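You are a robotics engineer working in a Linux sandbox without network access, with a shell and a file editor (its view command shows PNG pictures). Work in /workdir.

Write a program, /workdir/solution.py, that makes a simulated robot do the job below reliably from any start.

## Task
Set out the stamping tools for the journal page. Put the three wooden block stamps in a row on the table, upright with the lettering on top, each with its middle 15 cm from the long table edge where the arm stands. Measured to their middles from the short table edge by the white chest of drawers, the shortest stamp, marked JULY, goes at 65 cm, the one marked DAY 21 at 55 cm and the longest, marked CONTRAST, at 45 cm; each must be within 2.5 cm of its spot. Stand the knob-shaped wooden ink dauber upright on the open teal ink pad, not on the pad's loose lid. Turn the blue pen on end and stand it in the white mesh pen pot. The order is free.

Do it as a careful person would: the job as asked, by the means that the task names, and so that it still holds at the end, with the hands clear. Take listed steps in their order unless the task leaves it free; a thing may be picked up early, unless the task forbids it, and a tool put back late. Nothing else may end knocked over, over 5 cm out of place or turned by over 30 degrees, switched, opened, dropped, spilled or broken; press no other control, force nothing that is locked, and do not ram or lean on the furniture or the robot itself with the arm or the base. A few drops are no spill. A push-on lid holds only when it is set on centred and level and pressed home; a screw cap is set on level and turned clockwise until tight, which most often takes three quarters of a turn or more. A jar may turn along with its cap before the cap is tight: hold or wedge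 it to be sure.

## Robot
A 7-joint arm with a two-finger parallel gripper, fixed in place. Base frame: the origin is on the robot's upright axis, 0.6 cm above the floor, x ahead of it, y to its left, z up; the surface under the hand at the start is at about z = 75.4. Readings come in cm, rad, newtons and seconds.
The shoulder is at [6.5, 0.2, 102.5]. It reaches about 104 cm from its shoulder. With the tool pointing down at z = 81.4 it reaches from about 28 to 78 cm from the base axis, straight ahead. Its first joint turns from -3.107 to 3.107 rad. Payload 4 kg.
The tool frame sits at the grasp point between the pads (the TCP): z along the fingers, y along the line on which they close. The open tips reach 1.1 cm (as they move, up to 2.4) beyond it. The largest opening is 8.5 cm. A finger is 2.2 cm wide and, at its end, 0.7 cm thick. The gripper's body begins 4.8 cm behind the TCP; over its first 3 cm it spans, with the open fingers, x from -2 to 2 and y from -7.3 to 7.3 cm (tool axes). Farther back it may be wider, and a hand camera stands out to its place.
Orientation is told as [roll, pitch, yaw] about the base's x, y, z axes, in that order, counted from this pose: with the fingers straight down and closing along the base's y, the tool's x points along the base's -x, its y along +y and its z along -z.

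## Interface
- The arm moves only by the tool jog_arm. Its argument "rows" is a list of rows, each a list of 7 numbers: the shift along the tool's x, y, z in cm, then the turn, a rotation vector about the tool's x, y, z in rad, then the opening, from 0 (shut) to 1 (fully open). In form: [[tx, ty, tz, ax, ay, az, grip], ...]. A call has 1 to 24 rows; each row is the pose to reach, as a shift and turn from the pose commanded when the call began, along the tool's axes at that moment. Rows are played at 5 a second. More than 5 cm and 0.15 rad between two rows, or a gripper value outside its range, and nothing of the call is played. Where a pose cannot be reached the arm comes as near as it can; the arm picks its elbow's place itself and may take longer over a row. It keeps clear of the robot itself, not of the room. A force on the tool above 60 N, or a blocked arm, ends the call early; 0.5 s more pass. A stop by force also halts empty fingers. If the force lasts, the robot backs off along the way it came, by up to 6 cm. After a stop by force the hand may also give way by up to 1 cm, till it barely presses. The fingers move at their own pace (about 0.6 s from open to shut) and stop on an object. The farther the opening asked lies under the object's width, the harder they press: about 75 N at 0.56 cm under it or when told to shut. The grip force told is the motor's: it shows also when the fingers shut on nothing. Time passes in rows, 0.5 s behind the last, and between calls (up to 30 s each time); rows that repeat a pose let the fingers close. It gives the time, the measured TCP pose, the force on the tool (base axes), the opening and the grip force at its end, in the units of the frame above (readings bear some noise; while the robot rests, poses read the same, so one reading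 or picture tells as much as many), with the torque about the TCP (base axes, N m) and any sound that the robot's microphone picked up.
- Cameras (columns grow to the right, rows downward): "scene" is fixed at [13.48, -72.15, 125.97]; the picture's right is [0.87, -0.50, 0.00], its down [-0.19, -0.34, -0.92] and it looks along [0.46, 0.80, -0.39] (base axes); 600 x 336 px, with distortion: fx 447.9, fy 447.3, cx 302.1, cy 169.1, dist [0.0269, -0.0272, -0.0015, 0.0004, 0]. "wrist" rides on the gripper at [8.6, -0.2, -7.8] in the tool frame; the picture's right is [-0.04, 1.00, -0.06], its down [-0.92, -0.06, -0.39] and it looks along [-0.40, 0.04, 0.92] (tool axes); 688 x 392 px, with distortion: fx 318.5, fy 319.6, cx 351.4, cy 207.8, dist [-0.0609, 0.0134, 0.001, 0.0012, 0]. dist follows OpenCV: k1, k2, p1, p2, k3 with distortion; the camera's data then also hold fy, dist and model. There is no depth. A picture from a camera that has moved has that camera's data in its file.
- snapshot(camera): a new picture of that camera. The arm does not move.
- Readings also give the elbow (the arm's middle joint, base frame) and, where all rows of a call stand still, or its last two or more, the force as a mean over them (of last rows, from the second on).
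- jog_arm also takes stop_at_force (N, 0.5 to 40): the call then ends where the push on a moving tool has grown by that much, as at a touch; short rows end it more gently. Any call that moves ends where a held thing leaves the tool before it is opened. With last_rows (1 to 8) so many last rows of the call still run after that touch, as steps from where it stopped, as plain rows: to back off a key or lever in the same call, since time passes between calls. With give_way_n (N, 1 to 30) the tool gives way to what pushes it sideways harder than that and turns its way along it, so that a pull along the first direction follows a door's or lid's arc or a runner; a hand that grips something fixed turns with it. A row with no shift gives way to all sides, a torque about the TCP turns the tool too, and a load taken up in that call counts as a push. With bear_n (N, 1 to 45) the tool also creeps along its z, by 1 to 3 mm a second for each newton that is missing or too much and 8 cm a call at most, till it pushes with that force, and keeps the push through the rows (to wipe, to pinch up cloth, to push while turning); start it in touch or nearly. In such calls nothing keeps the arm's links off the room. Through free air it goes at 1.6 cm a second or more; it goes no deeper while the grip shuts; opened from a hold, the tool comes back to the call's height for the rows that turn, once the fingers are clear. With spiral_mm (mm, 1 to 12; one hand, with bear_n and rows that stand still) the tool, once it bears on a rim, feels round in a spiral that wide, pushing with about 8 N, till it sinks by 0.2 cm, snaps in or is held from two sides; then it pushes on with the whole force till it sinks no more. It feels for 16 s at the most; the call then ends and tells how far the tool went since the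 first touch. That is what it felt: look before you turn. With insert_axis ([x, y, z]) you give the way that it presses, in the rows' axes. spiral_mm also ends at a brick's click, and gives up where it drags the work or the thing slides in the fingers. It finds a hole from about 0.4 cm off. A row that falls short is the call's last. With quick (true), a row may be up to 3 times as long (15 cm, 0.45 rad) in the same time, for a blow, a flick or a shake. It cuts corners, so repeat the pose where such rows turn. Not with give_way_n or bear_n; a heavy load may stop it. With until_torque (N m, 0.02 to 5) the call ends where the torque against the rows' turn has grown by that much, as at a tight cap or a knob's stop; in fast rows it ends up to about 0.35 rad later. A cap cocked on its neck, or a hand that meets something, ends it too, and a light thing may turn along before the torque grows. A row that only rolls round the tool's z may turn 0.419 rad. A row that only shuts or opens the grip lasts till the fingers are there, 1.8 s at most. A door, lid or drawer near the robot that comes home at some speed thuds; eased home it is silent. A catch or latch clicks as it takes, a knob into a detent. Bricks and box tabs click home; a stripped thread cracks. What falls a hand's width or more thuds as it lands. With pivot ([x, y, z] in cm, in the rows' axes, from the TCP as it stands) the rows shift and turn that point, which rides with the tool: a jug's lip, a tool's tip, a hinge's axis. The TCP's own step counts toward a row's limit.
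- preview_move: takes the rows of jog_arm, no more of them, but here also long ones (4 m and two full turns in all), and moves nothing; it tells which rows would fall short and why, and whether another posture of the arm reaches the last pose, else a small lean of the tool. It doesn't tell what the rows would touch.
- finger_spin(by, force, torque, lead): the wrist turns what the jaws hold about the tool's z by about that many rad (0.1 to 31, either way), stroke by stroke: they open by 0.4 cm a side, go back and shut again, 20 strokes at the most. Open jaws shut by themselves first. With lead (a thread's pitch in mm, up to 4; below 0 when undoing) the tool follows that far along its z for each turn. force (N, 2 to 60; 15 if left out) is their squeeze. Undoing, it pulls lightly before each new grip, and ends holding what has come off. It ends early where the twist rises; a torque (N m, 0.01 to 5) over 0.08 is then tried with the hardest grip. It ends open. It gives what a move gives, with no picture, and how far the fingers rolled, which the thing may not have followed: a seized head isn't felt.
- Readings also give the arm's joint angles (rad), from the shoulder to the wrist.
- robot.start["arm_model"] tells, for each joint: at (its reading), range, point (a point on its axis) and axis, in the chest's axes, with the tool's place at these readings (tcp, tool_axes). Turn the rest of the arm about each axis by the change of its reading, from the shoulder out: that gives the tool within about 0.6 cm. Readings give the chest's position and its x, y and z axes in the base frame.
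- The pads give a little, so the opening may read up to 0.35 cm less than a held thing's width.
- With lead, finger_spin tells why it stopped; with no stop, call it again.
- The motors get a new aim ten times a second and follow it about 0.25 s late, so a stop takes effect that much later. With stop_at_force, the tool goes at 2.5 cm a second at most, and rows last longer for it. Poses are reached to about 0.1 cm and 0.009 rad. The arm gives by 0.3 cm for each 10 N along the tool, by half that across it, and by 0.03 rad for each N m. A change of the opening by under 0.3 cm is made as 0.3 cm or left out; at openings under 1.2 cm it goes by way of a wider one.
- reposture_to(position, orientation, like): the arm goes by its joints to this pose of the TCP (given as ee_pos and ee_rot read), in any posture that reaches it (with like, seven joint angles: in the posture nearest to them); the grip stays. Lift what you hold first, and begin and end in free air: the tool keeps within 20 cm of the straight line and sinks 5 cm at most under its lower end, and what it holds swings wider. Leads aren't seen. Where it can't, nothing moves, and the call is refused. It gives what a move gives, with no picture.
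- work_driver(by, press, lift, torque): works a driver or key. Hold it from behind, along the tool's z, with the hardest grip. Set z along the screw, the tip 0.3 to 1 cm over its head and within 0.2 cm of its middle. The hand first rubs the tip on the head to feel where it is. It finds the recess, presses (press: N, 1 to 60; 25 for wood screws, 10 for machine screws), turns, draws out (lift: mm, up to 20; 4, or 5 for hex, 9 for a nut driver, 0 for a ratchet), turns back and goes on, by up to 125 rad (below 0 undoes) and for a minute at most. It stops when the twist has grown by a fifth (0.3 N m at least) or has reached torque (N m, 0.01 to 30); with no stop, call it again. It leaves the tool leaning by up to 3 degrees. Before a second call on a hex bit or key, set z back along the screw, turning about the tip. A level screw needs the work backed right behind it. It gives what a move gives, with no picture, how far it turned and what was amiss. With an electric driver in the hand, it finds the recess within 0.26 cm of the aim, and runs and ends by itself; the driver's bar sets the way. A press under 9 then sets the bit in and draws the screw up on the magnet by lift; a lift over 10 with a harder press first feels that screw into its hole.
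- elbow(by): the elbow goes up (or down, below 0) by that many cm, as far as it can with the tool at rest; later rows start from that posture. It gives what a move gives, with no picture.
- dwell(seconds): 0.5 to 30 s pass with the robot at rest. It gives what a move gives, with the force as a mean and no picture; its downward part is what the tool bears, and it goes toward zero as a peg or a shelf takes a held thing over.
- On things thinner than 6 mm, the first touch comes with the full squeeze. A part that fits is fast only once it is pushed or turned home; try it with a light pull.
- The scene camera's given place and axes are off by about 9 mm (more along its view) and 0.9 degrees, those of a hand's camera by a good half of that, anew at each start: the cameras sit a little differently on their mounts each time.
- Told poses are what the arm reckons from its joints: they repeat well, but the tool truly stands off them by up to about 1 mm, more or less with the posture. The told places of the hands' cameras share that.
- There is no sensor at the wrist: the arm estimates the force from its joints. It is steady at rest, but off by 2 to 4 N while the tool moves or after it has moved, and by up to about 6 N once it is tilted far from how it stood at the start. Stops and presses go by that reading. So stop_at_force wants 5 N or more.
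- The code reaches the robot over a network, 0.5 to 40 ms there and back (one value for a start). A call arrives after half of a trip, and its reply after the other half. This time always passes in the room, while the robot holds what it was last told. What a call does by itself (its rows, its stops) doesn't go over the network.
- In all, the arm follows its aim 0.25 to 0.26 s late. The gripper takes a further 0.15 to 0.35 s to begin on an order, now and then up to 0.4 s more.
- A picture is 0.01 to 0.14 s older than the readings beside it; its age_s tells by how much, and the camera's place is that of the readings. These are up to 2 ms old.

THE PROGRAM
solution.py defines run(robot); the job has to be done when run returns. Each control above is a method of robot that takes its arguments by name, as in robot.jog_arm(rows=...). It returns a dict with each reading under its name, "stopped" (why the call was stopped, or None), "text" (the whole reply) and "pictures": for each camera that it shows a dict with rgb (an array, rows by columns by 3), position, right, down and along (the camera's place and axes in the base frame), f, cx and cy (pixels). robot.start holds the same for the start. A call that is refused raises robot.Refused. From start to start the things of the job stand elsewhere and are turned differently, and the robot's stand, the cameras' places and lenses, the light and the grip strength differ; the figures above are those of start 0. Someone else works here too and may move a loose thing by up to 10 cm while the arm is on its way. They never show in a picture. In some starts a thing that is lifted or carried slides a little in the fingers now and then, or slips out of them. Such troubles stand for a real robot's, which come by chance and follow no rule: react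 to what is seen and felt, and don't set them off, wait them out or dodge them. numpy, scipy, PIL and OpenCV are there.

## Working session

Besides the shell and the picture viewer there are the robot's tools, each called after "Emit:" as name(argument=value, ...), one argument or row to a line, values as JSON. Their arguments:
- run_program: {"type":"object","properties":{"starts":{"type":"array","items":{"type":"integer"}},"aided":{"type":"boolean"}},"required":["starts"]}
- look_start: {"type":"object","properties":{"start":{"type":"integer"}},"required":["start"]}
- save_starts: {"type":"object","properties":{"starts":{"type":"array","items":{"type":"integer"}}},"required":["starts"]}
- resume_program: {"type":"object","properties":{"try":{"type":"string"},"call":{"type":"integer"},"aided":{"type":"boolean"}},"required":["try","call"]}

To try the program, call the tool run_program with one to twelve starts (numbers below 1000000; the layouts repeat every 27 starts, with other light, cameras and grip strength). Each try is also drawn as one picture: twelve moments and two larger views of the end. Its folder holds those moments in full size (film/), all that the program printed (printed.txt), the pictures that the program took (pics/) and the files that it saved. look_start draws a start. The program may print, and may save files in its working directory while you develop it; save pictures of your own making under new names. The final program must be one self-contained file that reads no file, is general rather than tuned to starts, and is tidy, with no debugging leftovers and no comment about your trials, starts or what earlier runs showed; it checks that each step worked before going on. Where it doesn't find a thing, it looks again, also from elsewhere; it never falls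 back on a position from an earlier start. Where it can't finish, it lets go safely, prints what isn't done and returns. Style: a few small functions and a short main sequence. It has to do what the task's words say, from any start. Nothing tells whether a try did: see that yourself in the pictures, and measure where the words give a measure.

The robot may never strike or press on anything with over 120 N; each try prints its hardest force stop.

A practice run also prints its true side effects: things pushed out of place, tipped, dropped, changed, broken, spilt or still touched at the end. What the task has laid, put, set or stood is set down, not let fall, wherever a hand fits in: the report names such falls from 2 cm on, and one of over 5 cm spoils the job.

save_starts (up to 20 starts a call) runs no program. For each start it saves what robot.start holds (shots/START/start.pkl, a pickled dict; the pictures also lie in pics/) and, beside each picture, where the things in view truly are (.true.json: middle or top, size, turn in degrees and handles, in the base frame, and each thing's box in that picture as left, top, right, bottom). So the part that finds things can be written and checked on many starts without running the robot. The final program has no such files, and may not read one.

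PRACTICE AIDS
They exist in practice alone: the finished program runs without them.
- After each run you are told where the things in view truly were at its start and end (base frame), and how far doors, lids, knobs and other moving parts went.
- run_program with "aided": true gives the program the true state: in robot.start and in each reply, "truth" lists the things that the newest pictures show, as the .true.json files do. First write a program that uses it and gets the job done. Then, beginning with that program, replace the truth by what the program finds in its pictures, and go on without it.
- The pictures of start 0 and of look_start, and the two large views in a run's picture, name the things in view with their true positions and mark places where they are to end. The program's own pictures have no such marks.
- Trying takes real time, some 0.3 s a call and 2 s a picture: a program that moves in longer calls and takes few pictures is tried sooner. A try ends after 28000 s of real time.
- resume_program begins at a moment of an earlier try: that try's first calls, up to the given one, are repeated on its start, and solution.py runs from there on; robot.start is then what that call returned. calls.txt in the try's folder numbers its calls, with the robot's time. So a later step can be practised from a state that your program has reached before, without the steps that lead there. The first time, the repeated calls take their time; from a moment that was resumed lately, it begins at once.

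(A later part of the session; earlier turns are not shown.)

```bash
cd /workdir && ls -la . src dev runs && cat src/10_head.py src/20_arm.py
```

```text
.:
total 64
drwxr-xr-x  8 agent agent  4096 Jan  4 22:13 .
drwxr-xr-x 22 root  root   4096 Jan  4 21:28 ..
drwxr-xr-x  2 agent agent  4096 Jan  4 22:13 dev
drwxr-xr-x  2 agent agent  4096 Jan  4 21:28 pics
drwxr-xr-x 26 agent agent  4096 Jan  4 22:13 runs
drwxr-xr-x 29 agent agent  4096 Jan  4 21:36 shots
-rw-r--r--  1 agent agent 30886 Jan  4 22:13 solution.py
drwxr-xr-x  2 agent agent  4096 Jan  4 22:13 src
drwxr-xr-x  3 agent agent  4096 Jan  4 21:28 start0

dev:
total 17104
drwxr-xr-x 2 agent agent    4096 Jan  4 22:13 .
drwxr-xr-x 8 agent agent    4096 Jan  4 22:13 ..
-rw-r--r-- 1 agent agent    5429 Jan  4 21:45 aided.py
-rw-r--r-- 1 agent agent    1507 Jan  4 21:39 base.py
-rw-r--r-- 1 agent agent    5052 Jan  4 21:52 collect.py
-rw-r--r-- 1 agent agent    3509 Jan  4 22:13 collect2.py
-rw-r--r-- 1 agent agent 2547633 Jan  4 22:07 m.png
-rw-r--r-- 1 agent agent  287760 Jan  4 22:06 m2.png
-rw-r--r-- 1 agent agent     617 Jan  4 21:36 mont.py
-rw-r--r-- 1 agent agent     196 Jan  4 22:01 mount0.pkl
-rw-r--r-- 1 agent agent     196 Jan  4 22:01 mount1.pkl
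-rw-r--r-- 1 agent agent     196 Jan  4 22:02 mount15.pkl
-rw-r--r-- 1 agent agent     196 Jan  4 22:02 mount18.pkl
-rw-r--r-- 1 agent agent     196 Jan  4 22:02 mount20.pkl
-rw-r--r-- 1 agent agent     196 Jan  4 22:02 mount8.pkl
-rw-r--r-- 1 agent agent 3808411 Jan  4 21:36 s1.png
-rw-r--r-- 1 agent agent     682 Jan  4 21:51 slides.py
-rw-r--r-- 1 agent agent     661 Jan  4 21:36 summ.py
-rw-r--r-- 1 agent agent    1284 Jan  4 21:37 summ2.py
-rw-r--r-- 1 agent agent     591 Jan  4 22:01 t_cal.py
-rw-r--r-- 1 agent agent     454 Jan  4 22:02 t_rel.py
-rw-r--r-- 1 agent agent    1014 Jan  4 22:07 t_z.py
-rw-r--r-- 1 agent agent    7153 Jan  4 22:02 vis0.py
-rw-r--r-- 1 agent agent 4830965 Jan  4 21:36 w1.png
-rw-r--r-- 1 agent agent 5932859 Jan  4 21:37 w2.png
-rw-r--r-- 1 agent agent    2053 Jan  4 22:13 wrap.py

runs:
total 104
drwxr-xr-x 26 agent agent 4096 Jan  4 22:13 .
drwxr-xr-x  8 agent agent 4096 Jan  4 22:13 ..
drwxr-xr-x  3 agent agent 4096 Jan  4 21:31 002_start1
drwxr-xr-x  4 agent agent 4096 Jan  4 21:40 004_start0
drwxr-xr-x  4 agent agent 4096 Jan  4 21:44 005_start0
drwxr-xr-x  4 agent agent 4096 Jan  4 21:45 006_start1
drwxr-xr-x  4 agent agent 4096 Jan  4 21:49 006_start10
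drwxr-xr-x  4 agent agent 4096 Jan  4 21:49 006_start11
drwxr-xr-x  4 agent agent 4096 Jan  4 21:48 006_start12
drwxr-xr-x  4 agent agent 4096 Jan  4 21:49 006_start2
drwxr-xr-x  4 agent agent 4096 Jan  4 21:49 006_start3
drwxr-xr-x  4 agent agent 4096 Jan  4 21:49 006_start4
drwxr-xr-x  4 agent agent 4096 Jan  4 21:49 006_start5
drwxr-xr-x  4 agent agent 4096 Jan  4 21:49 006_start6
drwxr-xr-x  4 agent agent 4096 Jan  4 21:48 006_start7
drwxr-xr-x  4 agent agent 4096 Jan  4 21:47 006_start8
drwxr-xr-x  4 agent agent 4096 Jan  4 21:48 006_start9
drwxr-xr-x  4 agent agent 4096 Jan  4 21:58 007_start0
drwxr-xr-x  4 agent agent 4096 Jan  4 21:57 007_start1
drwxr-xr-x  4 agent agent 4096 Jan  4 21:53 007_start10
drwxr-xr-x  4 agent agent 4096 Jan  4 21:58 007_start15
drwxr-xr-x  4 agent agent 4096 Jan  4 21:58 007_start18
drwxr-xr-x  4 agent agent 4096 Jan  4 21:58 007_start20
drwxr-xr-x  4 agent agent 4096 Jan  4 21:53 007_start6
drwxr-xr-x  4 agent agent 4096 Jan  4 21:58 007_start8
drwxr-xr-x  4 agent agent 4096 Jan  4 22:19 008_start18

src:
total 40
drwxr-xr-x 2 agent agent 4096 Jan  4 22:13 .
drwxr-xr-x 8 agent agent 4096 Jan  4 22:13 ..
-rw-r--r-- 1 agent agent 2003 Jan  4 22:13 10_head.py
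-rw-r--r-- 1 agent agent 7647 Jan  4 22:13 20_arm.py
-rw-r--r-- 1 agent agent 8223 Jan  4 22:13 30_view.py
-rw-r--r-- 1 agent agent 7451 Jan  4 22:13 40_find.py
"""Set out the stamping tools: dauber on the ink pad, stamps in a row, blue pen in the pot.

Lengths are in cm and angles in rad. x and y are the base frame's; z counts from the table top.
A hand pose is a TCP position, a heading (the way that the hand's camera side faces) and a lean
(of the fingers, from straight down towards the heading).
"""
from collections import namedtuple
from itertools import combinations, product

import cv2
import numpy as np
from scipy import ndimage
from scipy.optimize import least_squares
from scipy.spatial import cKDTree
from scipy.spatial.transform import Rotation

UP = np.array([0.0, 0.0, 1.0])
QUARTER = np.pi / 2

# The robot.
ROUGH_TABLE_Z = 75.4
SHOULDER = np.array([6.0, 0.0, 102.5])
UPPER_ARM, FOREARM, HAND = 42.1, 31.4, 31.0
FINGERS_DOWN = np.diag([-1.0, 1.0, -1.0])
FULL_OPENING = 8.5
CAMERA = np.array([8.2, 0.0, -7.8])
VIEW_LEAN = 0.27  # At this lean the middle of the view past the fingers points straight down.
TOUCH_FORCE = 7.0

# The things.
STAMP_SIZES = {"CONTRAST": (5.8, 2.2, 2.5), "DAY 21": (5.0, 2.4, 2.5), "JULY": (4.0, 2.4, 2.5)}
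FRAME_INSET = 0.24
DAUBER_PROFILE = np.array([(0, 1.55), (1.3, 1.6), (1.5, 0.8), (2.3, 0.6), (3.4, 0.8), (4.6, 1.1),
                           (5.4, 1.17), (6.1, 1.0), (6.6, 0.55)])  # Height and radius.
DAUBER_HEIGHT, DAUBER_FOOT, KNOB_HEIGHT, KNOB_WIDTH = 6.6, 3.2, 5.3, 2.35
PEN_LENGTH, PEN_WIDTH, CAP_LENGTH = 13.3, 0.95, 3.5
POT_RADIUS, POT_HEIGHT, POT_FLOOR = 3.85, 9.7, 0.45
FELT_SIDE, FELT_HEIGHT = 5.8, 1.65

# The job.
FROM_LONG_EDGE = 15.0
FROM_SHORT_EDGE = {"CONTRAST": 45.0, "DAY 21": 55.0, "JULY": 65.0}
JOBS = ("dauber", "DAY 21", "CONTRAST", "JULY", "pen")

Pose = namedtuple("Pose", "tcp heading lean")
# size: along the yaw, across it and in height, as the thing lies; top: the way its own top points.
Thing = namedtuple("Thing", "name centre yaw size top")
Plan = namedtuple("Plan", "pick place width opening")


class Setback(Exception):
    """A step did not work; the text says why."""


# ---------------------------------------------------------------- geometry

def wrap(angle):
    return (angle + np.pi) % (2 * np.pi) - np.pi


def level(angle):
    """The level unit vector, or vectors, at this angle."""
    return np.stack([np.cos(angle), np.sin(angle), np.zeros_like(angle)], axis=-1)


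def spin(angle):
    return Rotation.from_euler("z", angle).as_matrix()


def bearing(point):
    return np.arctan2(point[1] - SHOULDER[1], point[0] - SHOULDER[0])


def apart(a, b):
    """The distance between points as seen from above."""
    return np.linalg.norm((np.asarray(a) - b)[..., :2], axis=-1)


def grid(*axes):
    return np.stack(np.meshgrid(*axes, indexing="ij"), axis=-1).reshape(-1, len(axes))


def box_points(box, spacing=0.8):
    return grid(*(np.linspace(a, b, 2 + int(abs(b - a) / spacing)) for a, b in box))


def tool_axes(heading, lean, roll=0.0):
    return Rotation.from_euler("ZXY", [heading, roll, -lean]).as_matrix() * [1, -1, -1]


def tip_reach(opening):
    """How far the fingertips stand out beyond the TCP."""
    return 2.4 - 1.3 * (opening / FULL_OPENING) ** 2.5


def finger_boxes(opening):
    """Boxes, in tool axes, round the pads, knuckles and linkage of both fingers."""
    half, tip = opening / 2, tip_reach(opening)
    return [box for s in (-1, 1) for box in (
        ((-1.1, 1.1), (s * half, s * (half + 0.7)), (tip - 2.0, tip)),
        ((-1.1, 1.1), (s * half, s * (half + 1.4)), (tip - 3.8, tip - 2.0)),
        ((-1.6, 1.6), (s * half, s * (half + 2.6)), (tip - 6.0, tip - 3.8)),
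        ((-2.0, 2.0), (s * 1.0, s * (6.2 + half / 4)), (-7.8, tip - 6.0)))]


def hand_points(opening):
    """Points, in tool axes, that fill the fingers, the wrist and the camera."""
    bulk = [((-4.5, 4.5), (-5, 5), (-34, -10)), ((2, 11), (-2.5, 2.5), (-12, -6.2))]
    return np.vstack([box_points(box) for box in finger_boxes(opening)]
                     + [box_points(box, 1.8) for box in bulk])


# ---------------------------------------------------------------- the arm

class Arm:
    """Moves the hand and takes its pictures."""

    def __init__(self, robot):
        self.robot, self.state = robot, robot.start
        self.table_z, self.mount, self.asked = ROUGH_TABLE_Z, np.zeros(6), FULL_OPENING

    @property
    def tcp(self):
        return np.array(self.state["ee_pos"]) - self.table_z * UP

    @property
    def axes(self):
        return Rotation.from_euler("xyz", self.state["ee_rot"]).as_matrix() @ FINGERS_DOWN

    @property
    def pose(self):
        axes = self.axes
        return Pose(self.tcp, np.arctan2(axes[0, 1], -axes[1, 1]), np.arctan2(axes[2, 0], -axes[2, 2]))

    @property
    def holding(self):
        return self.state["finger_force"] > 5 and self.state["opening"] > self.asked + 0.3

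    def reaches(self, pose, lift=0.0):
        """Whether the pose, so much higher, suits the arm with its elbow up and forward."""
        fingers = level(pose.heading) * np.sin(pose.lean) - UP * np.cos(pose.lean)
        wrist = pose.tcp + (self.table_z + lift) * UP - HAND * fingers
        span = np.linalg.norm(wrist - SHOULDER)
        if not 26 < span < 72.3 or abs(wrap(pose.heading - bearing(wrist))) > 2.3:
            return False
        rise = (np.arcsin((wrist - SHOULDER)[2] / span)
                + np.arccos((UPPER_ARM ** 2 + span ** 2 - FOREARM ** 2) / (2 * UPPER_ARM * span)))
        elbow = SHOULDER + UPPER_ARM * (np.cos(rise) * level(bearing(wrist)) + np.sin(rise) * UP)
        return rise < 1.5 and np.arccos(np.clip((wrist - elbow) @ fingers / FOREARM, -1, 1)) < 1.9

    def steps(self, poses, stride):
        """Short steps, as positions and axes, through the poses on arcs round the shoulder."""
        def polar(pose, roll=0.0):
            turn = bearing(pose.tcp)
            return np.array([apart(pose.tcp, SHOULDER), turn, pose.tcp[2],
                             turn + wrap(pose.heading - turn), pose.lean, roll])
        knots = [polar(self.pose, -np.arcsin(self.axes[2, 1]))] + [polar(pose) for pose in poses]
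        for a, b in zip(knots, knots[1:]):
            way = np.linalg.norm((b - a)[:3] * [1, max(a[0], b[0]), 1])
            count = int(max(way / stride, np.linalg.norm((b - a)[3:]) / 0.1)) + 1
            for radius, turn, z, *angles in np.linspace(a, b, count + 1)[1:]:
                yield SHOULDER * [1, 1, 0] + radius * level(turn) + z * UP, tool_axes(*angles)

    def follow(self, poses, stride=4.0, **guard):
        """Move through the poses; False if the move was stopped or fell short."""
        steps = list(self.steps(poses, stride))
        for first in range(0, len(steps), 24):
            part, tcp, axes = steps[first:first + 24], self.tcp, self.axes
            rows = [[*(axes.T @ (p - tcp)), *Rotation.from_matrix(axes.T @ a).as_rotvec(),
                     self.asked / FULL_OPENING] for p, a in part]
            self.state = self.robot.jog_arm(rows=np.array(rows).tolist(), **guard)
            twist = Rotation.from_matrix(self.axes.T @ part[-1][1]).magnitude()
            if self.state["stopped"] or np.linalg.norm(self.tcp - part[-1][0]) > 0.9 or twist > 0.04:
                return False
        return True

    def rise(self, by, stride=2.0, **guard):
        return self.follow([self.pose._replace(tcp=self.tcp + by * UP)], stride, **guard)

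    def touch_down(self, pose, sure_below):
        """Sink towards the pose till something is felt; a touch higher up has to repeat itself."""
        for _ in range(5):
            before = self.tcp[2]
            if self.follow([pose], 0.22, stop_at_force=TOUCH_FORCE):
                return False
            if self.tcp[2] < sure_below or before - self.tcp[2] < 0.2:
                break
        return bool(self.state["stopped"])

    def jaws(self, opening):
        self.asked = float(np.clip(opening, 0, FULL_OPENING))
        self.state = self.robot.jog_arm(rows=[[0, 0, 0, 0, 0, 0, self.asked / FULL_OPENING]] * 3)

    @property
    def twisted(self):
        joints = self.state["joint angles"]
        return max(abs(joints[2]) / 1.0, abs(joints[4]) / 1.7, abs(joints[6]) / 2.0) > 1

    def untwist(self):
        """Bring the arm, high over the table, into its plain posture with the camera outward."""
        self.rise(max(0.0, 27 - self.tcp[2]), 4.0)
        for turn, radius in product((np.clip(bearing(self.tcp), -0.6, 0.6), 0.0, 0.3), (48, 42, 54)):
            tcp = SHOULDER * [1, 1, 0] + radius * level(turn) + (self.table_z + 28) * UP
            angles = Rotation.from_matrix(tool_axes(turn, 0.2) @ FINGERS_DOWN).as_euler("xyz")
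            try:
                self.state = self.robot.reposture_to(position=tcp.tolist(), orientation=angles.tolist(),
                                                     like=[float(turn), 0.3, 0, 1.5, 0, 1.1, 0])
                return
            except self.robot.Refused:
                continue

    def view(self):
        picture = self.robot.snapshot(camera="wrist")["pictures"]["wrist"]
        fingers = [grid(*box) @ self.axes.T + self.tcp for box in finger_boxes(self.state["opening"])]
        return View(picture, self.table_z, self.mount, fingers)

    def viewpoint(self, spot, height, heading):
        """A pose that shows the spot from this camera height, as straight from above as can be."""
        for lean in sorted(np.arange(-0.25, 0.9, 0.04), key=lambda lean: abs(lean - VIEW_LEAN)):
            eye = spot * [1, 1, 0] + height * (UP + np.tan(VIEW_LEAN - lean) * level(heading))
            pose = Pose(eye - tool_axes(heading, lean) @ CAMERA, heading, lean)
            if self.reaches(pose):
                return pose
        return None
```

```bash
cd /workdir && cat src/30_view.py src/40_find.py
```

```text
# ---------------------------------------------------------------- pictures and depth

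class View:
    """An undistorted picture of the hand's camera, with the maps that the searches use."""

    def __init__(self, picture, table_z, mount, fingers):
        self.told_eye = np.array(picture["position"], float)
        self.told_axes = np.array([picture[key] for key in ("right", "down", "along")], float).T
        self.lens = np.array([[picture["f"], 0, picture["cx"]],
                              [0, picture.get("fy", picture["f"]), picture["cy"]], [0, 0, 1]])
        self.locate(table_z, mount)
        dist, raw = np.array(picture.get("dist", np.zeros(5)), float), np.float32(picture["rgb"])
        rgb = cv2.undistort(raw, self.lens, dist)
        inside = cv2.undistort(np.ones_like(raw[..., 0]), self.lens, dist) > 0.99
        self.free = cv2.erode(np.uint8(inside), np.ones((9, 9)), borderValue=0)
        for corners in fingers:
            hull = cv2.convexHull(np.int32(self.pixels(corners)))
            cv2.fillConvexPoly(self.free, hull, 0)
            cv2.polylines(self.free, [hull], True, 0, 20 if mount.any() else 50)
        self.tone = np.log(cv2.GaussianBlur(rgb, (0, 0), 0.9) / np.median(rgb) + 0.1)
        self.detail = self.tone - cv2.GaussianBlur(self.tone, (0, 0), 2.8)
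        dx, dy = (cv2.Sobel(self.tone, -1, *order) / 8 for order in ((1, 0), (0, 1)))
        xx, yy, xy = (dx * dx).sum(2), (dy * dy).sum(2), (dx * dy).sum(2)
        self.contrast = np.sqrt(xx + yy)
        self.slant = np.dstack([yy - xx, -2 * xy]) / (xx + yy + 0.04 ** 2)[..., None]
        self.edges = cv2.Canny(np.int16(dx * 1000), np.int16(dy * 1000), 16, 24, L2gradient=True) > 0
        red, green, blue = np.moveaxis(self.tone, 2, 0)
        self.blue = np.float32((blue - red > 0.35) & (green - red > 0.17)) * self.free
        self.red = red + blue - 2 * green - np.median(red + blue - 2 * green)

    def locate(self, table_z, mount):
        self.eye = self.told_eye - table_z * UP + self.told_axes @ mount[:3]
        self.axes = self.told_axes @ Rotation.from_rotvec(mount[3:]).as_matrix()

    def pixels(self, points):
        seen = (points - self.eye) @ (self.axes @ self.lens.T)
        return seen[..., :2] / np.maximum(seen[..., 2:], 0.1)

    def rays(self, pixels):
        return np.c_[pixels, np.ones(len(pixels))] @ np.linalg.inv(self.lens).T @ self.axes.T

    def points(self, pixels, height):
        rays = self.rays(pixels)
        return self.eye + rays * ((height - self.eye[2]) / rays[:, 2])[:, None]

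    def homography(self, height):
        return self.lens @ self.axes.T @ np.c_[np.eye(3)[:, :2], height * UP - self.eye]

    def at(self, layer, points):
        """The named map's channels where the points show; NaN where they don't."""
        pixels = self.pixels(points).reshape(-1, 2)
        count = len(pixels)
        pixels = np.resize(np.float32(pixels), (count // 1000 + 1, min(count, 1000), 2))
        values = cv2.remap(getattr(self, layer), pixels, None, cv2.INTER_LINEAR)
        values[cv2.remap(self.free, pixels, None, cv2.INTER_NEAREST) == 0] = np.nan
        return values.reshape(pixels.size // 2, -1)[:count].reshape(*points.shape[:-1], -1)


def mean_seen(values, axis=0, least=1):
    """The mean of the values that are not NaN; it fades where fewer than `least` are left."""
    values = np.asarray(values)
    return np.nansum(values, axis) / np.maximum(np.isfinite(values).sum(axis), least)


def sheet(centre, reach, cell):
    """A level square of points round the centre, as rows (x) by columns (y) by 3."""
    ticks = np.arange(-reach, reach + cell / 2, cell)
    return (grid(ticks, ticks, [0.0]) + centre).reshape(len(ticks), len(ticks), 3)


def nearest_views(views, point, count=4):
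    showing = [view for view in views if np.isfinite(view.at("red", point[None])).all()]
    return sorted(showing, key=lambda view: apart(view.eye, point))[:count]


def table_matches(a, b, half=16, search=14, cell=0.18):
    """Pairs of table points, as reckoned from views a and b, that show the same patch."""
    middle = np.mean([view.points(view.lens[None, :2, 2], 0.0)[0] for view in (a, b)], axis=0)
    points, wide = sheet(middle, 36, cell), half + search
    first, second = (view.at("detail", points).sum(2) for view in (a, b))
    for i, j in product(range(wide, len(points) - wide, 28), repeat=2):
        patch = first[i - half:i + half + 1, j - half:j + half + 1]
        area = second[i - wide:i + wide + 1, j - wide:j + wide + 1]
        if np.isfinite(patch.sum() + area.sum()):
            match = cv2.matchTemplate(area, patch, cv2.TM_CCOEFF_NORMED)
            _, best, _, (x, y) = cv2.minMaxLoc(cv2.resize(match, None, None, 5, 5, cv2.INTER_CUBIC))
            if best > 0.6:
                yield points[i, j], points[i, j] + cell * np.r_[(np.array([y, x]) - 2) / 5 - search, 0]


def fit_mount(views, table_z):
    """The shift and turn of the camera on its bracket that make the views agree on the table."""
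    sights = [[(view.told_eye - table_z * UP, view.told_axes, (point - view.eye) @ view.axes)
               for view, point in zip(pair, match)]
              for pair in combinations(views, 2) if apart(pair[0].eye, pair[1].eye) < 42
              for match in table_matches(*pair)]
    if len(sights) < 30:
        raise Setback("the pictures show too little of the table")
    eyes, axes, rays = (np.array([[one[k] for one in two] for two in sights]) for k in range(3))

    def gaps(mount):
        starts = eyes + axes @ mount[:3]
        ways = np.einsum("nkij,nkj->nki", axes @ Rotation.from_rotvec(mount[3:]).as_matrix(), rays)
        hits = starts[..., :2] - ways[..., :2] * starts[..., 2:] / ways[..., 2:]
        return (hits[:, 0] - hits[:, 1]).ravel()
    rough = least_squares(gaps, np.zeros(6), loss="cauchy", f_scale=0.5).x
    return least_squares(gaps, rough, loss="cauchy", f_scale=0.08).x


def raised_edges(view, others):
    """Points of this view's edges that the other views put above the table."""
    strong = view.contrast > 0.45 * cv2.dilate(view.contrast, np.ones((9, 9)))
    pixels = np.argwhere(view.edges & strong & (view.free > 0))[:30000, ::-1]
    sources = [np.where(other.free[..., None] > 0, other.detail, np.float32(99)) for other in others]

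    def agreement(pixels, heights):
        patches = np.float32(pixels[:, None] + grid(*[np.arange(-3, 4, 1.5)] * 2))
        own = cv2.remap(view.detail, patches, None, cv2.INTER_LINEAR)
        power = np.einsum("nij,nij->n", own, own) + 0.007
        scores = np.zeros((len(heights), len(others), len(pixels)), np.float32)
        for (i, height), (k, other) in product(enumerate(heights), enumerate(others)):
            warp = other.homography(height) @ np.linalg.inv(view.homography(height))
            seen = cv2.remap(sources[k], cv2.perspectiveTransform(patches, warp), None, cv2.INTER_LINEAR)
            scores[i, k] = 2 * np.einsum("nij,nij->n", own, seen) / (power + np.einsum("nij,nij->n", seen, seen))
        return -np.sort(-scores.clip(0), axis=1)

    if len(pixels):
        pixels = pixels[agreement(pixels, (-0.2, 0.0, 0.15, 0.3))[:, :2].mean(1).max(0) < 0.9]
    if not len(pixels):
        return np.zeros((0, 3))
    pixels = pixels[::1 + len(pixels) // 7000]
    above, base = view.eye[2], max(np.linalg.norm(other.eye - view.eye) for other in others)
    heights = above - 1 / np.arange(1 / (above + 0.6), 1 / (above - 15), 1.4 / (base * view.lens[0, 0]))
    scores = agreement(pixels, heights)
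    best = (scores[:, :2].mean(1) + 0.15 * scores[:, 2:].sum(1) + 0.08 * (heights < 0.5)[:, None]).argmax(0)
    good = (scores[best, :2, np.arange(len(pixels))].mean(1) > 0.72) & (heights[best] > 0.8)
    return view.points(pixels[good], heights[best[good]])


def raised_points(views):
    """Points above the table on which at least two views agree."""
    parts = [raised_edges(view, sorted(views, key=lambda other: apart(other.eye, view.eye))[1:5])
             for view in views]
    points = np.vstack([part[cKDTree(np.vstack(parts[:i] + parts[i + 1:])).query(part)[0] < 0.25]
                        for i, part in enumerate(parts)])
    return points[cKDTree(points).query(points, [8])[0][:, 0] < 0.5]


# ---------------------------------------------------------------- finding things

def table_edge(views, origin, angles, offsets, stretch):
    """The angle of the inward normal and the offset along it of the clearest edge at table height."""
    for _ in range(2):
        scores = []
        for angle in angles:
            line = origin + offsets[:, None, None] * level(angle) + stretch[:, None] * level(angle + QUARTER)
            bands = line + np.array([-0.35, 0.35, 1.05])[:, None, None, None] * level(angle)
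            jumps = np.linalg.norm(np.diff([view.at("tone", bands) for view in views], axis=1), axis=-1)
            clear = np.minimum(jumps[:, 0], 0.5) - np.minimum(jumps[:, 1], 0.5)
            scores.append(ndimage.uniform_filter1d(mean_seen(clear, least=2).mean(1), 3))
        i, j = np.unravel_index(np.argmax(scores), np.shape(scores))
        angle, offset = angles[i], offsets[j]
        angles, offsets = angle + np.linspace(-0.012, 0.012, 13), offset + np.linspace(-1, 1, 15)
    if np.max(scores) < 0.08:
        raise Setback("an edge of the table is not to be seen")
    return angle, offset


def table_corner(views):
    """The corner between the arm's long edge and the drawers' short edge, and the table's yaw."""
    yaw, ahead = table_edge(views, np.zeros(3), np.arange(-0.3, 0.3, 0.01),
                            np.arange(8, 40, 0.3), np.arange(-40, 41, 2.5))
    on_edge = ahead * level(yaw)
    angle, aside = table_edge(views, on_edge, yaw + QUARTER + np.array([-0.008, 0, 0.008]),
                              np.arange(-85, -15, 0.3), np.arange(-55, -2, 2.0))
    return on_edge + aside * level(angle), yaw


def trace(corners, spacing=0.3):
    """Short strokes, as starts and ends, round a closed polygon."""
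    corners = np.asarray(corners, float)
    points = np.vstack([np.linspace(a, b, 1 + int(np.linalg.norm(b - a) / spacing), endpoint=False)
                        for a, b in zip(corners, np.roll(corners, -1, axis=0))])
    return np.stack([points, np.roll(points, -1, axis=0)])


def ring(radius, height, count=24):
    return radius * level(np.arange(count) * 2 * np.pi / count) + height * UP


def top_face(size, inset=0.0):
    x, y = size[0] / 2 - inset, size[1] / 2 - inset
    return trace([(sx * x, sy * y, size[2] / 2) for sx, sy in ((1, 1), (-1, 1), (-1, -1), (1, -1))])


def outline(thing):
    """The strokes that bound a stamp or the dauber from above, about its centre at no yaw."""
    if thing.name != "dauber":
        return top_face(thing.size)
    half = DAUBER_HEIGHT / 2
    if thing.top[2] > 0.5:
        return np.hstack([trace(ring(DAUBER_FOOT / 2, 0.9 - half), 1), trace(ring(KNOB_WIDTH / 2, 5.4 - half), 1)])
    along, radius = DAUBER_PROFILE.T
    side = np.c_[along - half, radius, 0.08 - 0.1 * along]
    return trace(np.vstack([side, side[::-1] * [1, -1, 1]]), 0.4)


def on_edges(view, strokes):
    """How well each stroke runs along an edge of the picture, from -1 to 1."""
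    way = view.pixels(strokes[1]) - view.pixels(strokes[0])
    twice = 2 * np.arctan2(way[..., 1], way[..., 0])
    slant = view.at("slant", strokes.mean(0))
    return slant[..., 0] * np.cos(twice) + slant[..., 1] * np.sin(twice)


def on_ink(view, strokes):
    """How well each stroke lies on a thin dark line, from -1 to 1."""
    return np.tanh(-view.at("detail", strokes.mean(0)).mean(-1) / 0.08)


def support(views, strokes, placings, measure):
    """The mean measure of the strokes at each placing (x, y, z, yaw)."""
    placed = np.einsum("pij,esj->epsi", spin(placings[:, 3:]), strokes) + placings[:, None, :3]
    return mean_seen([measure(view, placed) for view in views], (0, 2), strokes.shape[1] * len(views) / 2)


def align(views, thing, strokes, measure, reach, yaws, depth=0.25):
    """The thing shifted and turned so that the strokes fit the views best, and how well they do."""
    shifts = np.linspace(-reach, reach, 1 + 2 * int(np.ceil(reach / 0.25)))
    placings = np.r_[thing.centre, thing.yaw] + grid(shifts, shifts, [0.0], yaws)
    for scale in (1, 1, 0.6, 0.3, 0.15):
        best = placings[support(views, strokes, placings, measure).argmax()]
        placings = best + scale * grid(*[(0, -1, 1)] * 4) * [0.12, 0.12, depth, 0.06]
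    return thing._replace(centre=best[:3], yaw=best[3]), support(views, strokes, best[None], measure)[0]


def rubber_side(views, stamp):
    """The way that a stamp's red rubber faces and how red it shows there."""
    def redness(points):
        return mean_seen([view.at("red", points)[:, 0].clip(0, 0.6) for view in views], (0, 1))
    face = grid(*[np.linspace(-0.35, 0.35, 7)] * 2, [0.5]) * stamp.size @ spin(stamp.yaw).T + stamp.centre
    if redness(face) > 0.3:
        return UP, redness(face)
    sides = []
    for k in range(4):
        band = grid([0.42, 0.5], np.linspace(-0.4, 0.4, 9), np.linspace(-0.4, 0.5, 5)) @ spin(k * QUARTER).T
        sides.append(redness(band * stamp.size @ spin(stamp.yaw).T + stamp.centre))
    return level(stamp.yaw + np.argmax(sides) * QUARTER), max(sides)


def stamp_guesses(views, points, height):
    """Stamps that might explain a heap of points of this height, each with its score."""
    face = points[abs(points[:, 2] - height) < 0.45]
    (x, y), sides, degrees = cv2.minAreaRect(np.float32(face[:, :2]))
    yaw, yaws = np.radians(degrees) + QUARTER * (sides[1] > sides[0]), np.linspace(-0.2, 0.2, 5)
    for name, size in STAMP_SIZES.items():
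        on_end = max(sides) < 3.2 and -0.5 < height - size[0] < 0.7
        if on_end:
            size, yaws = (2.4, 2.4, size[0]), np.arange(0, QUARTER, 0.13)
        elif not (1.8 < height < 5.6 and abs(max(sides) - size[0]) < 1.3 and 1.3 < min(sides) < 3.6):
            continue
        stamp = Thing(name, np.array([x, y, height - size[2] / 2]), yaw, np.array(size), UP)
        lettered, frame = align(views, stamp, top_face(size, FRAME_INSET), on_ink, 0.5, yaws, 0.1)
        tipped, edges = align(views, stamp, top_face(size), on_edges, 0.7, yaws, 0.1)
        rubber, redness = rubber_side(views, tipped)
        yield lettered, ("frame", frame, sides)
        yield tipped._replace(top=-rubber), ("edges", edges, redness)


def dauber_guesses(views, points, height):
    """The dauber, standing or lying, where it might explain a heap of points, with its score."""
    middle = (points.min(0) + points.max(0)) / 2 * [1, 1, 0]
    if height > 4.2:
        size = np.array([DAUBER_FOOT, DAUBER_FOOT, DAUBER_HEIGHT])
        for floor in (0.15, FELT_HEIGHT):
            dauber = Thing("dauber", middle + (floor + size[2] / 2) * UP, 0.0, size, UP)
            yield align(views, dauber, outline(dauber), on_edges, 1.5, [0.0])
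    if height < 5.6:
        size = np.array([DAUBER_HEIGHT, DAUBER_FOOT, DAUBER_FOOT])
        dauber = Thing("dauber", middle + max(1.7, height - 1.2) * UP, 0.0, size, level(0.0))
        dauber, score = align(views, dauber, outline(dauber), on_edges, 2.5, np.arange(0, 6.28, 0.2))
        yield dauber._replace(top=level(dauber.yaw)), score


def heaps(points, cell=0.3):
    """The groups of points that hang together as seen from above."""
    cells = np.int32((points[:, :2] - points[:, :2].min(0, initial=0)) / cell)
    filled = np.zeros(cells.max(0, initial=0) + 1, np.uint8)
    filled[tuple(cells.T)] = 1
    labels = cv2.connectedComponents(cv2.dilate(filled, np.ones((3, 3))))[1][tuple(cells.T)]
    return [points[labels == label] for label in np.unique(labels)]
```

```bash
cd /workdir && cat dev/wrap.py dev/collect2.py dev/mont.py; nproc; free -g
```

```text
# ---- dev wrapper
import pickle as _pk, time as _time
_LOG = open('notes.txt', 'w', buffering=1); _REC = []; _SEEN = {}; _TRUTH = {}
def note(*a): _LOG.write(' '.join(map(str, a)) + '\n')
np.set_printoptions(precision=2, suppress=True, linewidth=200)
class _Spy:
    def __init__(s, robot): s.r = robot; s.start = robot.start; s.Refused = robot.Refused; s.n = 0; s.truth = robot.start.get('truth', []); s.keep()
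    def keep(s):
        for t in s.truth:
            if 'size' in t: _TRUTH[(t['name'], t['size'][0])] = t
            if t['name'] in ('rubber stamp', 'ink dauber', 'pen pot', 'teal ink pad', 'fineliner pen'):
                k = (t['name'], t['size'][0], *t['centre'], t['yaw'], t['tilt'])
                if k not in _SEEN: _SEEN[k] = 1; note('        TRUE', *k)
    def __getattr__(s, name):
        def call(**kw):
            s.n += 1
            try: r = getattr(s.r, name)(**kw)
            except s.r.Refused as e: note(f'    #{s.n} {name} REFUSED', e); raise
            if 'clock' in r:
                extra = [x[:110] for x in r['text'].split('\n') if not x.startswith(('clock', 'ee_', 'ft_', 'moment', 'opening', 'finger_f', 'joint', 'elbow', 'chest', 'mean f'))]
                note(f"    #{s.n} {name[:3]} t{r['clock']} p{r['ee_pos']} f{r['ft_force']} o{r['opening']} ff{r['finger_force']} j{np.round(r['joint angles'], 1).tolist()}", extra or '')
            s.truth = r.get('truth', []); s.keep()
            return r
        return call
_vinit = View.__init__
def _init(self, picture, table_z, mount, fingers):
    _vinit(self, picture, table_z, mount, fingers)
    pic = dict(picture); pic['rgb'] = cv2.imencode('.png', np.asarray(picture['rgb']))[1]
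    _REC.append(dict(args=(pic, table_z, mount, fingers), tag=_TAG[0], truth=_SPY[0].truth)); self.index = len(_REC) - 1
View.__init__ = _init
_TAG = ['survey']; _SPY = [None]
_run = run
def run(robot):
    _SPY[0] = _Spy(robot)
    try: _run(_SPY[0])
    finally: _pk.dump(dict(views=_REC, truth=_TRUTH), open('log.pkl', 'wb')); note('cpu', _time.process_time())
def run(robot):
    arm=Arm(robot); rng=np.random.default_rng(int(robot.start['pictures']['wrist']['f']*10))
    arm.untwist(); views=[]
    for k,(radius,count,a,b) in enumerate(((30,6,-1.0,0.8),(48,7,0.75,-0.9),(65,8,-0.8,0.65),(80,7,0.55,-0.55))):
        for i,turn in enumerate(np.linspace(a,b,count)):
            pose=arm.viewpoint(SHOULDER+(radius+3*(-1)**i)*level(turn),40,turn); note('VP',radius,pose)
            if pose and arm.follow([pose]): views.append(arm.view())
    T=_TRUTH[('craft table front strip',120.0)]; z=arm.table_z=T['top'][2]; th=np.radians(T['yaw']+90)
    arm.mount=fit_mount(views,z); note(arm.mount)
    u,v=level(th),level(th+QUARTER); O=np.array(T['top'])-12.8*u-85*v-z*UP
    def C(*k): return np.array(_TRUTH[k]['centre'])-z*UP
    def close(c,tag):
        _TAG[0]=tag; c=c+np.r_[rng.normal(0,1.5,2),0]; h=bearing(c)
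        arm.rise(max(0,18-arm.tcp[2])); arm.jaws(8.5)
        if arm.twisted: arm.untwist()
        for i,j in((0,0),(-4,-5),(3.5,-7),(4.5,5),(-3,7)):
            arm.follow([arm.viewpoint(c+i*level(h)+j*level(h+QUARTER),28,h)]); arm.view()
    close(O+50*u+38*v,'stamps'); close(C('ink dauber',3.2),'dauber'); close(C('teal ink pad',7.9),'pad'); close(O+36*u+47*v,'pen'); close(C('pen pot',8.0),'pot')
    def carry(g,w,h,l,g2,h2,l2,tag,gap=0.45):
        _TAG[0]=tag; arm.jaws(w+2.6 if w>1 else 2.6); tip=tip_reach(w)
        p=g-(tip-1.2)*tool_axes(h,l)[:,2]; p[2]=max(p[2],gap+tip*np.cos(l)+1.1*abs(np.sin(l))); rel=tool_axes(h,l).T@(g-p); q=g2-tool_axes(h2,l2)@rel
        note('CARRY',tag,arm.reaches(Pose(p,h,l)),arm.reaches(Pose(q,h2,l2)))
        arm.follow([Pose(p*[1,1,0]+14*UP,h,l),Pose(p+3.5*UP,h,l)]); arm.view(); arm.follow([Pose(p,h,l)],1); arm.view(); arm.jaws(w-1.3)
        H=26 if w<1 else 11
        arm.follow([Pose(p*[1,1,0]+H*UP,h,l),Pose(q*[1,1,0]+H*UP,h2,l2),Pose(q+2*UP,h2,l2)],3); arm.touch_down(Pose(q-UP,h2,l2),q[2]+0.4); robot.snapshot(camera='scene'); arm.jaws(w+2.2); arm.rise(8)
    def stamp(L): return C('rubber stamp',L),np.radians(_TRUTH[('rubber stamp',L)]['yaw'])
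    def lean(c,h): return [l for l in np.arange(-0.3,1,0.05) if arm.reaches(Pose(c,h,l),11)][0]
    side=(5.8,5.0)[rng.integers(2)]; (c1,y1),(c3,y3)=stamp(side),stamp(4.0)
    s1=O+20*u+62*v+1.2*UP; s3=O+20*u+48*v+2*UP
    l=lean(c3,y3); carry(c3+0.6*level(y3),2.4,y3,l,s3+0.8*UP,-1.2,min(1.35,l+1.4),'c1')
    l=lean(c1,y1+QUARTER); carry(c1,side,y1+QUARTER,l,s1,-1.0+rng.uniform(-.2,.2),1.15,'c2')
    close(s3,'end'); close(s1,'side')
    c=C('ink dauber',3.2); s4=O+18*u+78*v
    mode=rng.integers(3)
    if mode==0: carry(c+2*UP,2.35,bearing(c),lean(c,bearing(c))+0.2,s4+5.3*UP,0,lean(c,bearing(c))+0.2,'c3'); close(s4,'ontable')
    if mode==1:
        pad=C('teal ink pad',7.9); carry(c+2*UP,2.35,bearing(c),0.5,pad+6*UP,bearing(pad),0.5,'c3'); close(pad,'onpad')
    else:
        c=C('ink dauber',3.2); s5=O+38*u+63*v+1.6*UP if mode==2 else s4+1.4*UP
        carry(c+2*UP,2.35,bearing(c),lean(c,bearing(c)),s5,-0.7,1.15,'c4'); close(s5,'lying')
    _TAG[0]='x'; arm.rise(max(0,18-arm.tcp[2])); arm.follow([arm.viewpoint(O+36*u+47*v,28,0.0)]); arm.view()
    t=min([t for t in robot.truth if t['name']=='fineliner pen'],key=lambda t:np.array(t['centre'])@v); h=np.radians(t['yaw']-90); c=np.array(t['centre'])-z*UP
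    pot=C('pen pot',8.0)*[1,1,0]
    h2=[bearing(pot)+d for d in(-1.3,-1.0,-0.7) if arm.reaches(Pose(pot+12*UP,bearing(pot)+d,1.57))][0]
    carry(c+5.65*level(h),0.95,h,0,pot+12.4*UP,h2,QUARTER,'c5',0.12); close(pot,'inpot')
import cv2, sys, numpy as np
def mont(files,out,cols=3,scale=1.0):
    ims=[cv2.imread(f) if isinstance(f,str) else f for f in files]
    h=max(i.shape[0] for i in ims); w=max(i.shape[1] for i in ims)
    rows=(len(ims)+cols-1)//cols
    M=np.zeros((rows*h,cols*w,3),np.uint8)
    for k,i in enumerate(ims):
        M[k//cols*h:k//cols*h+i.shape[0],k%cols*w:k%cols*w+i.shape[1]]=i
    if scale!=1: M=cv2.resize(M,None,fx=scale,fy=scale,interpolation=cv2.INTER_AREA if scale<1 else cv2.INTER_CUBIC)
    cv2.imwrite(out,M)
if __name__=='__main__':
    mont(sys.argv[4:],sys.argv[1],int(sys.argv[2]),float(sys.argv[3]))
2
               total        used        free      shared  buff/cache   available
Mem:               3           0           3           0           0           3
Swap:              0           0           0
```

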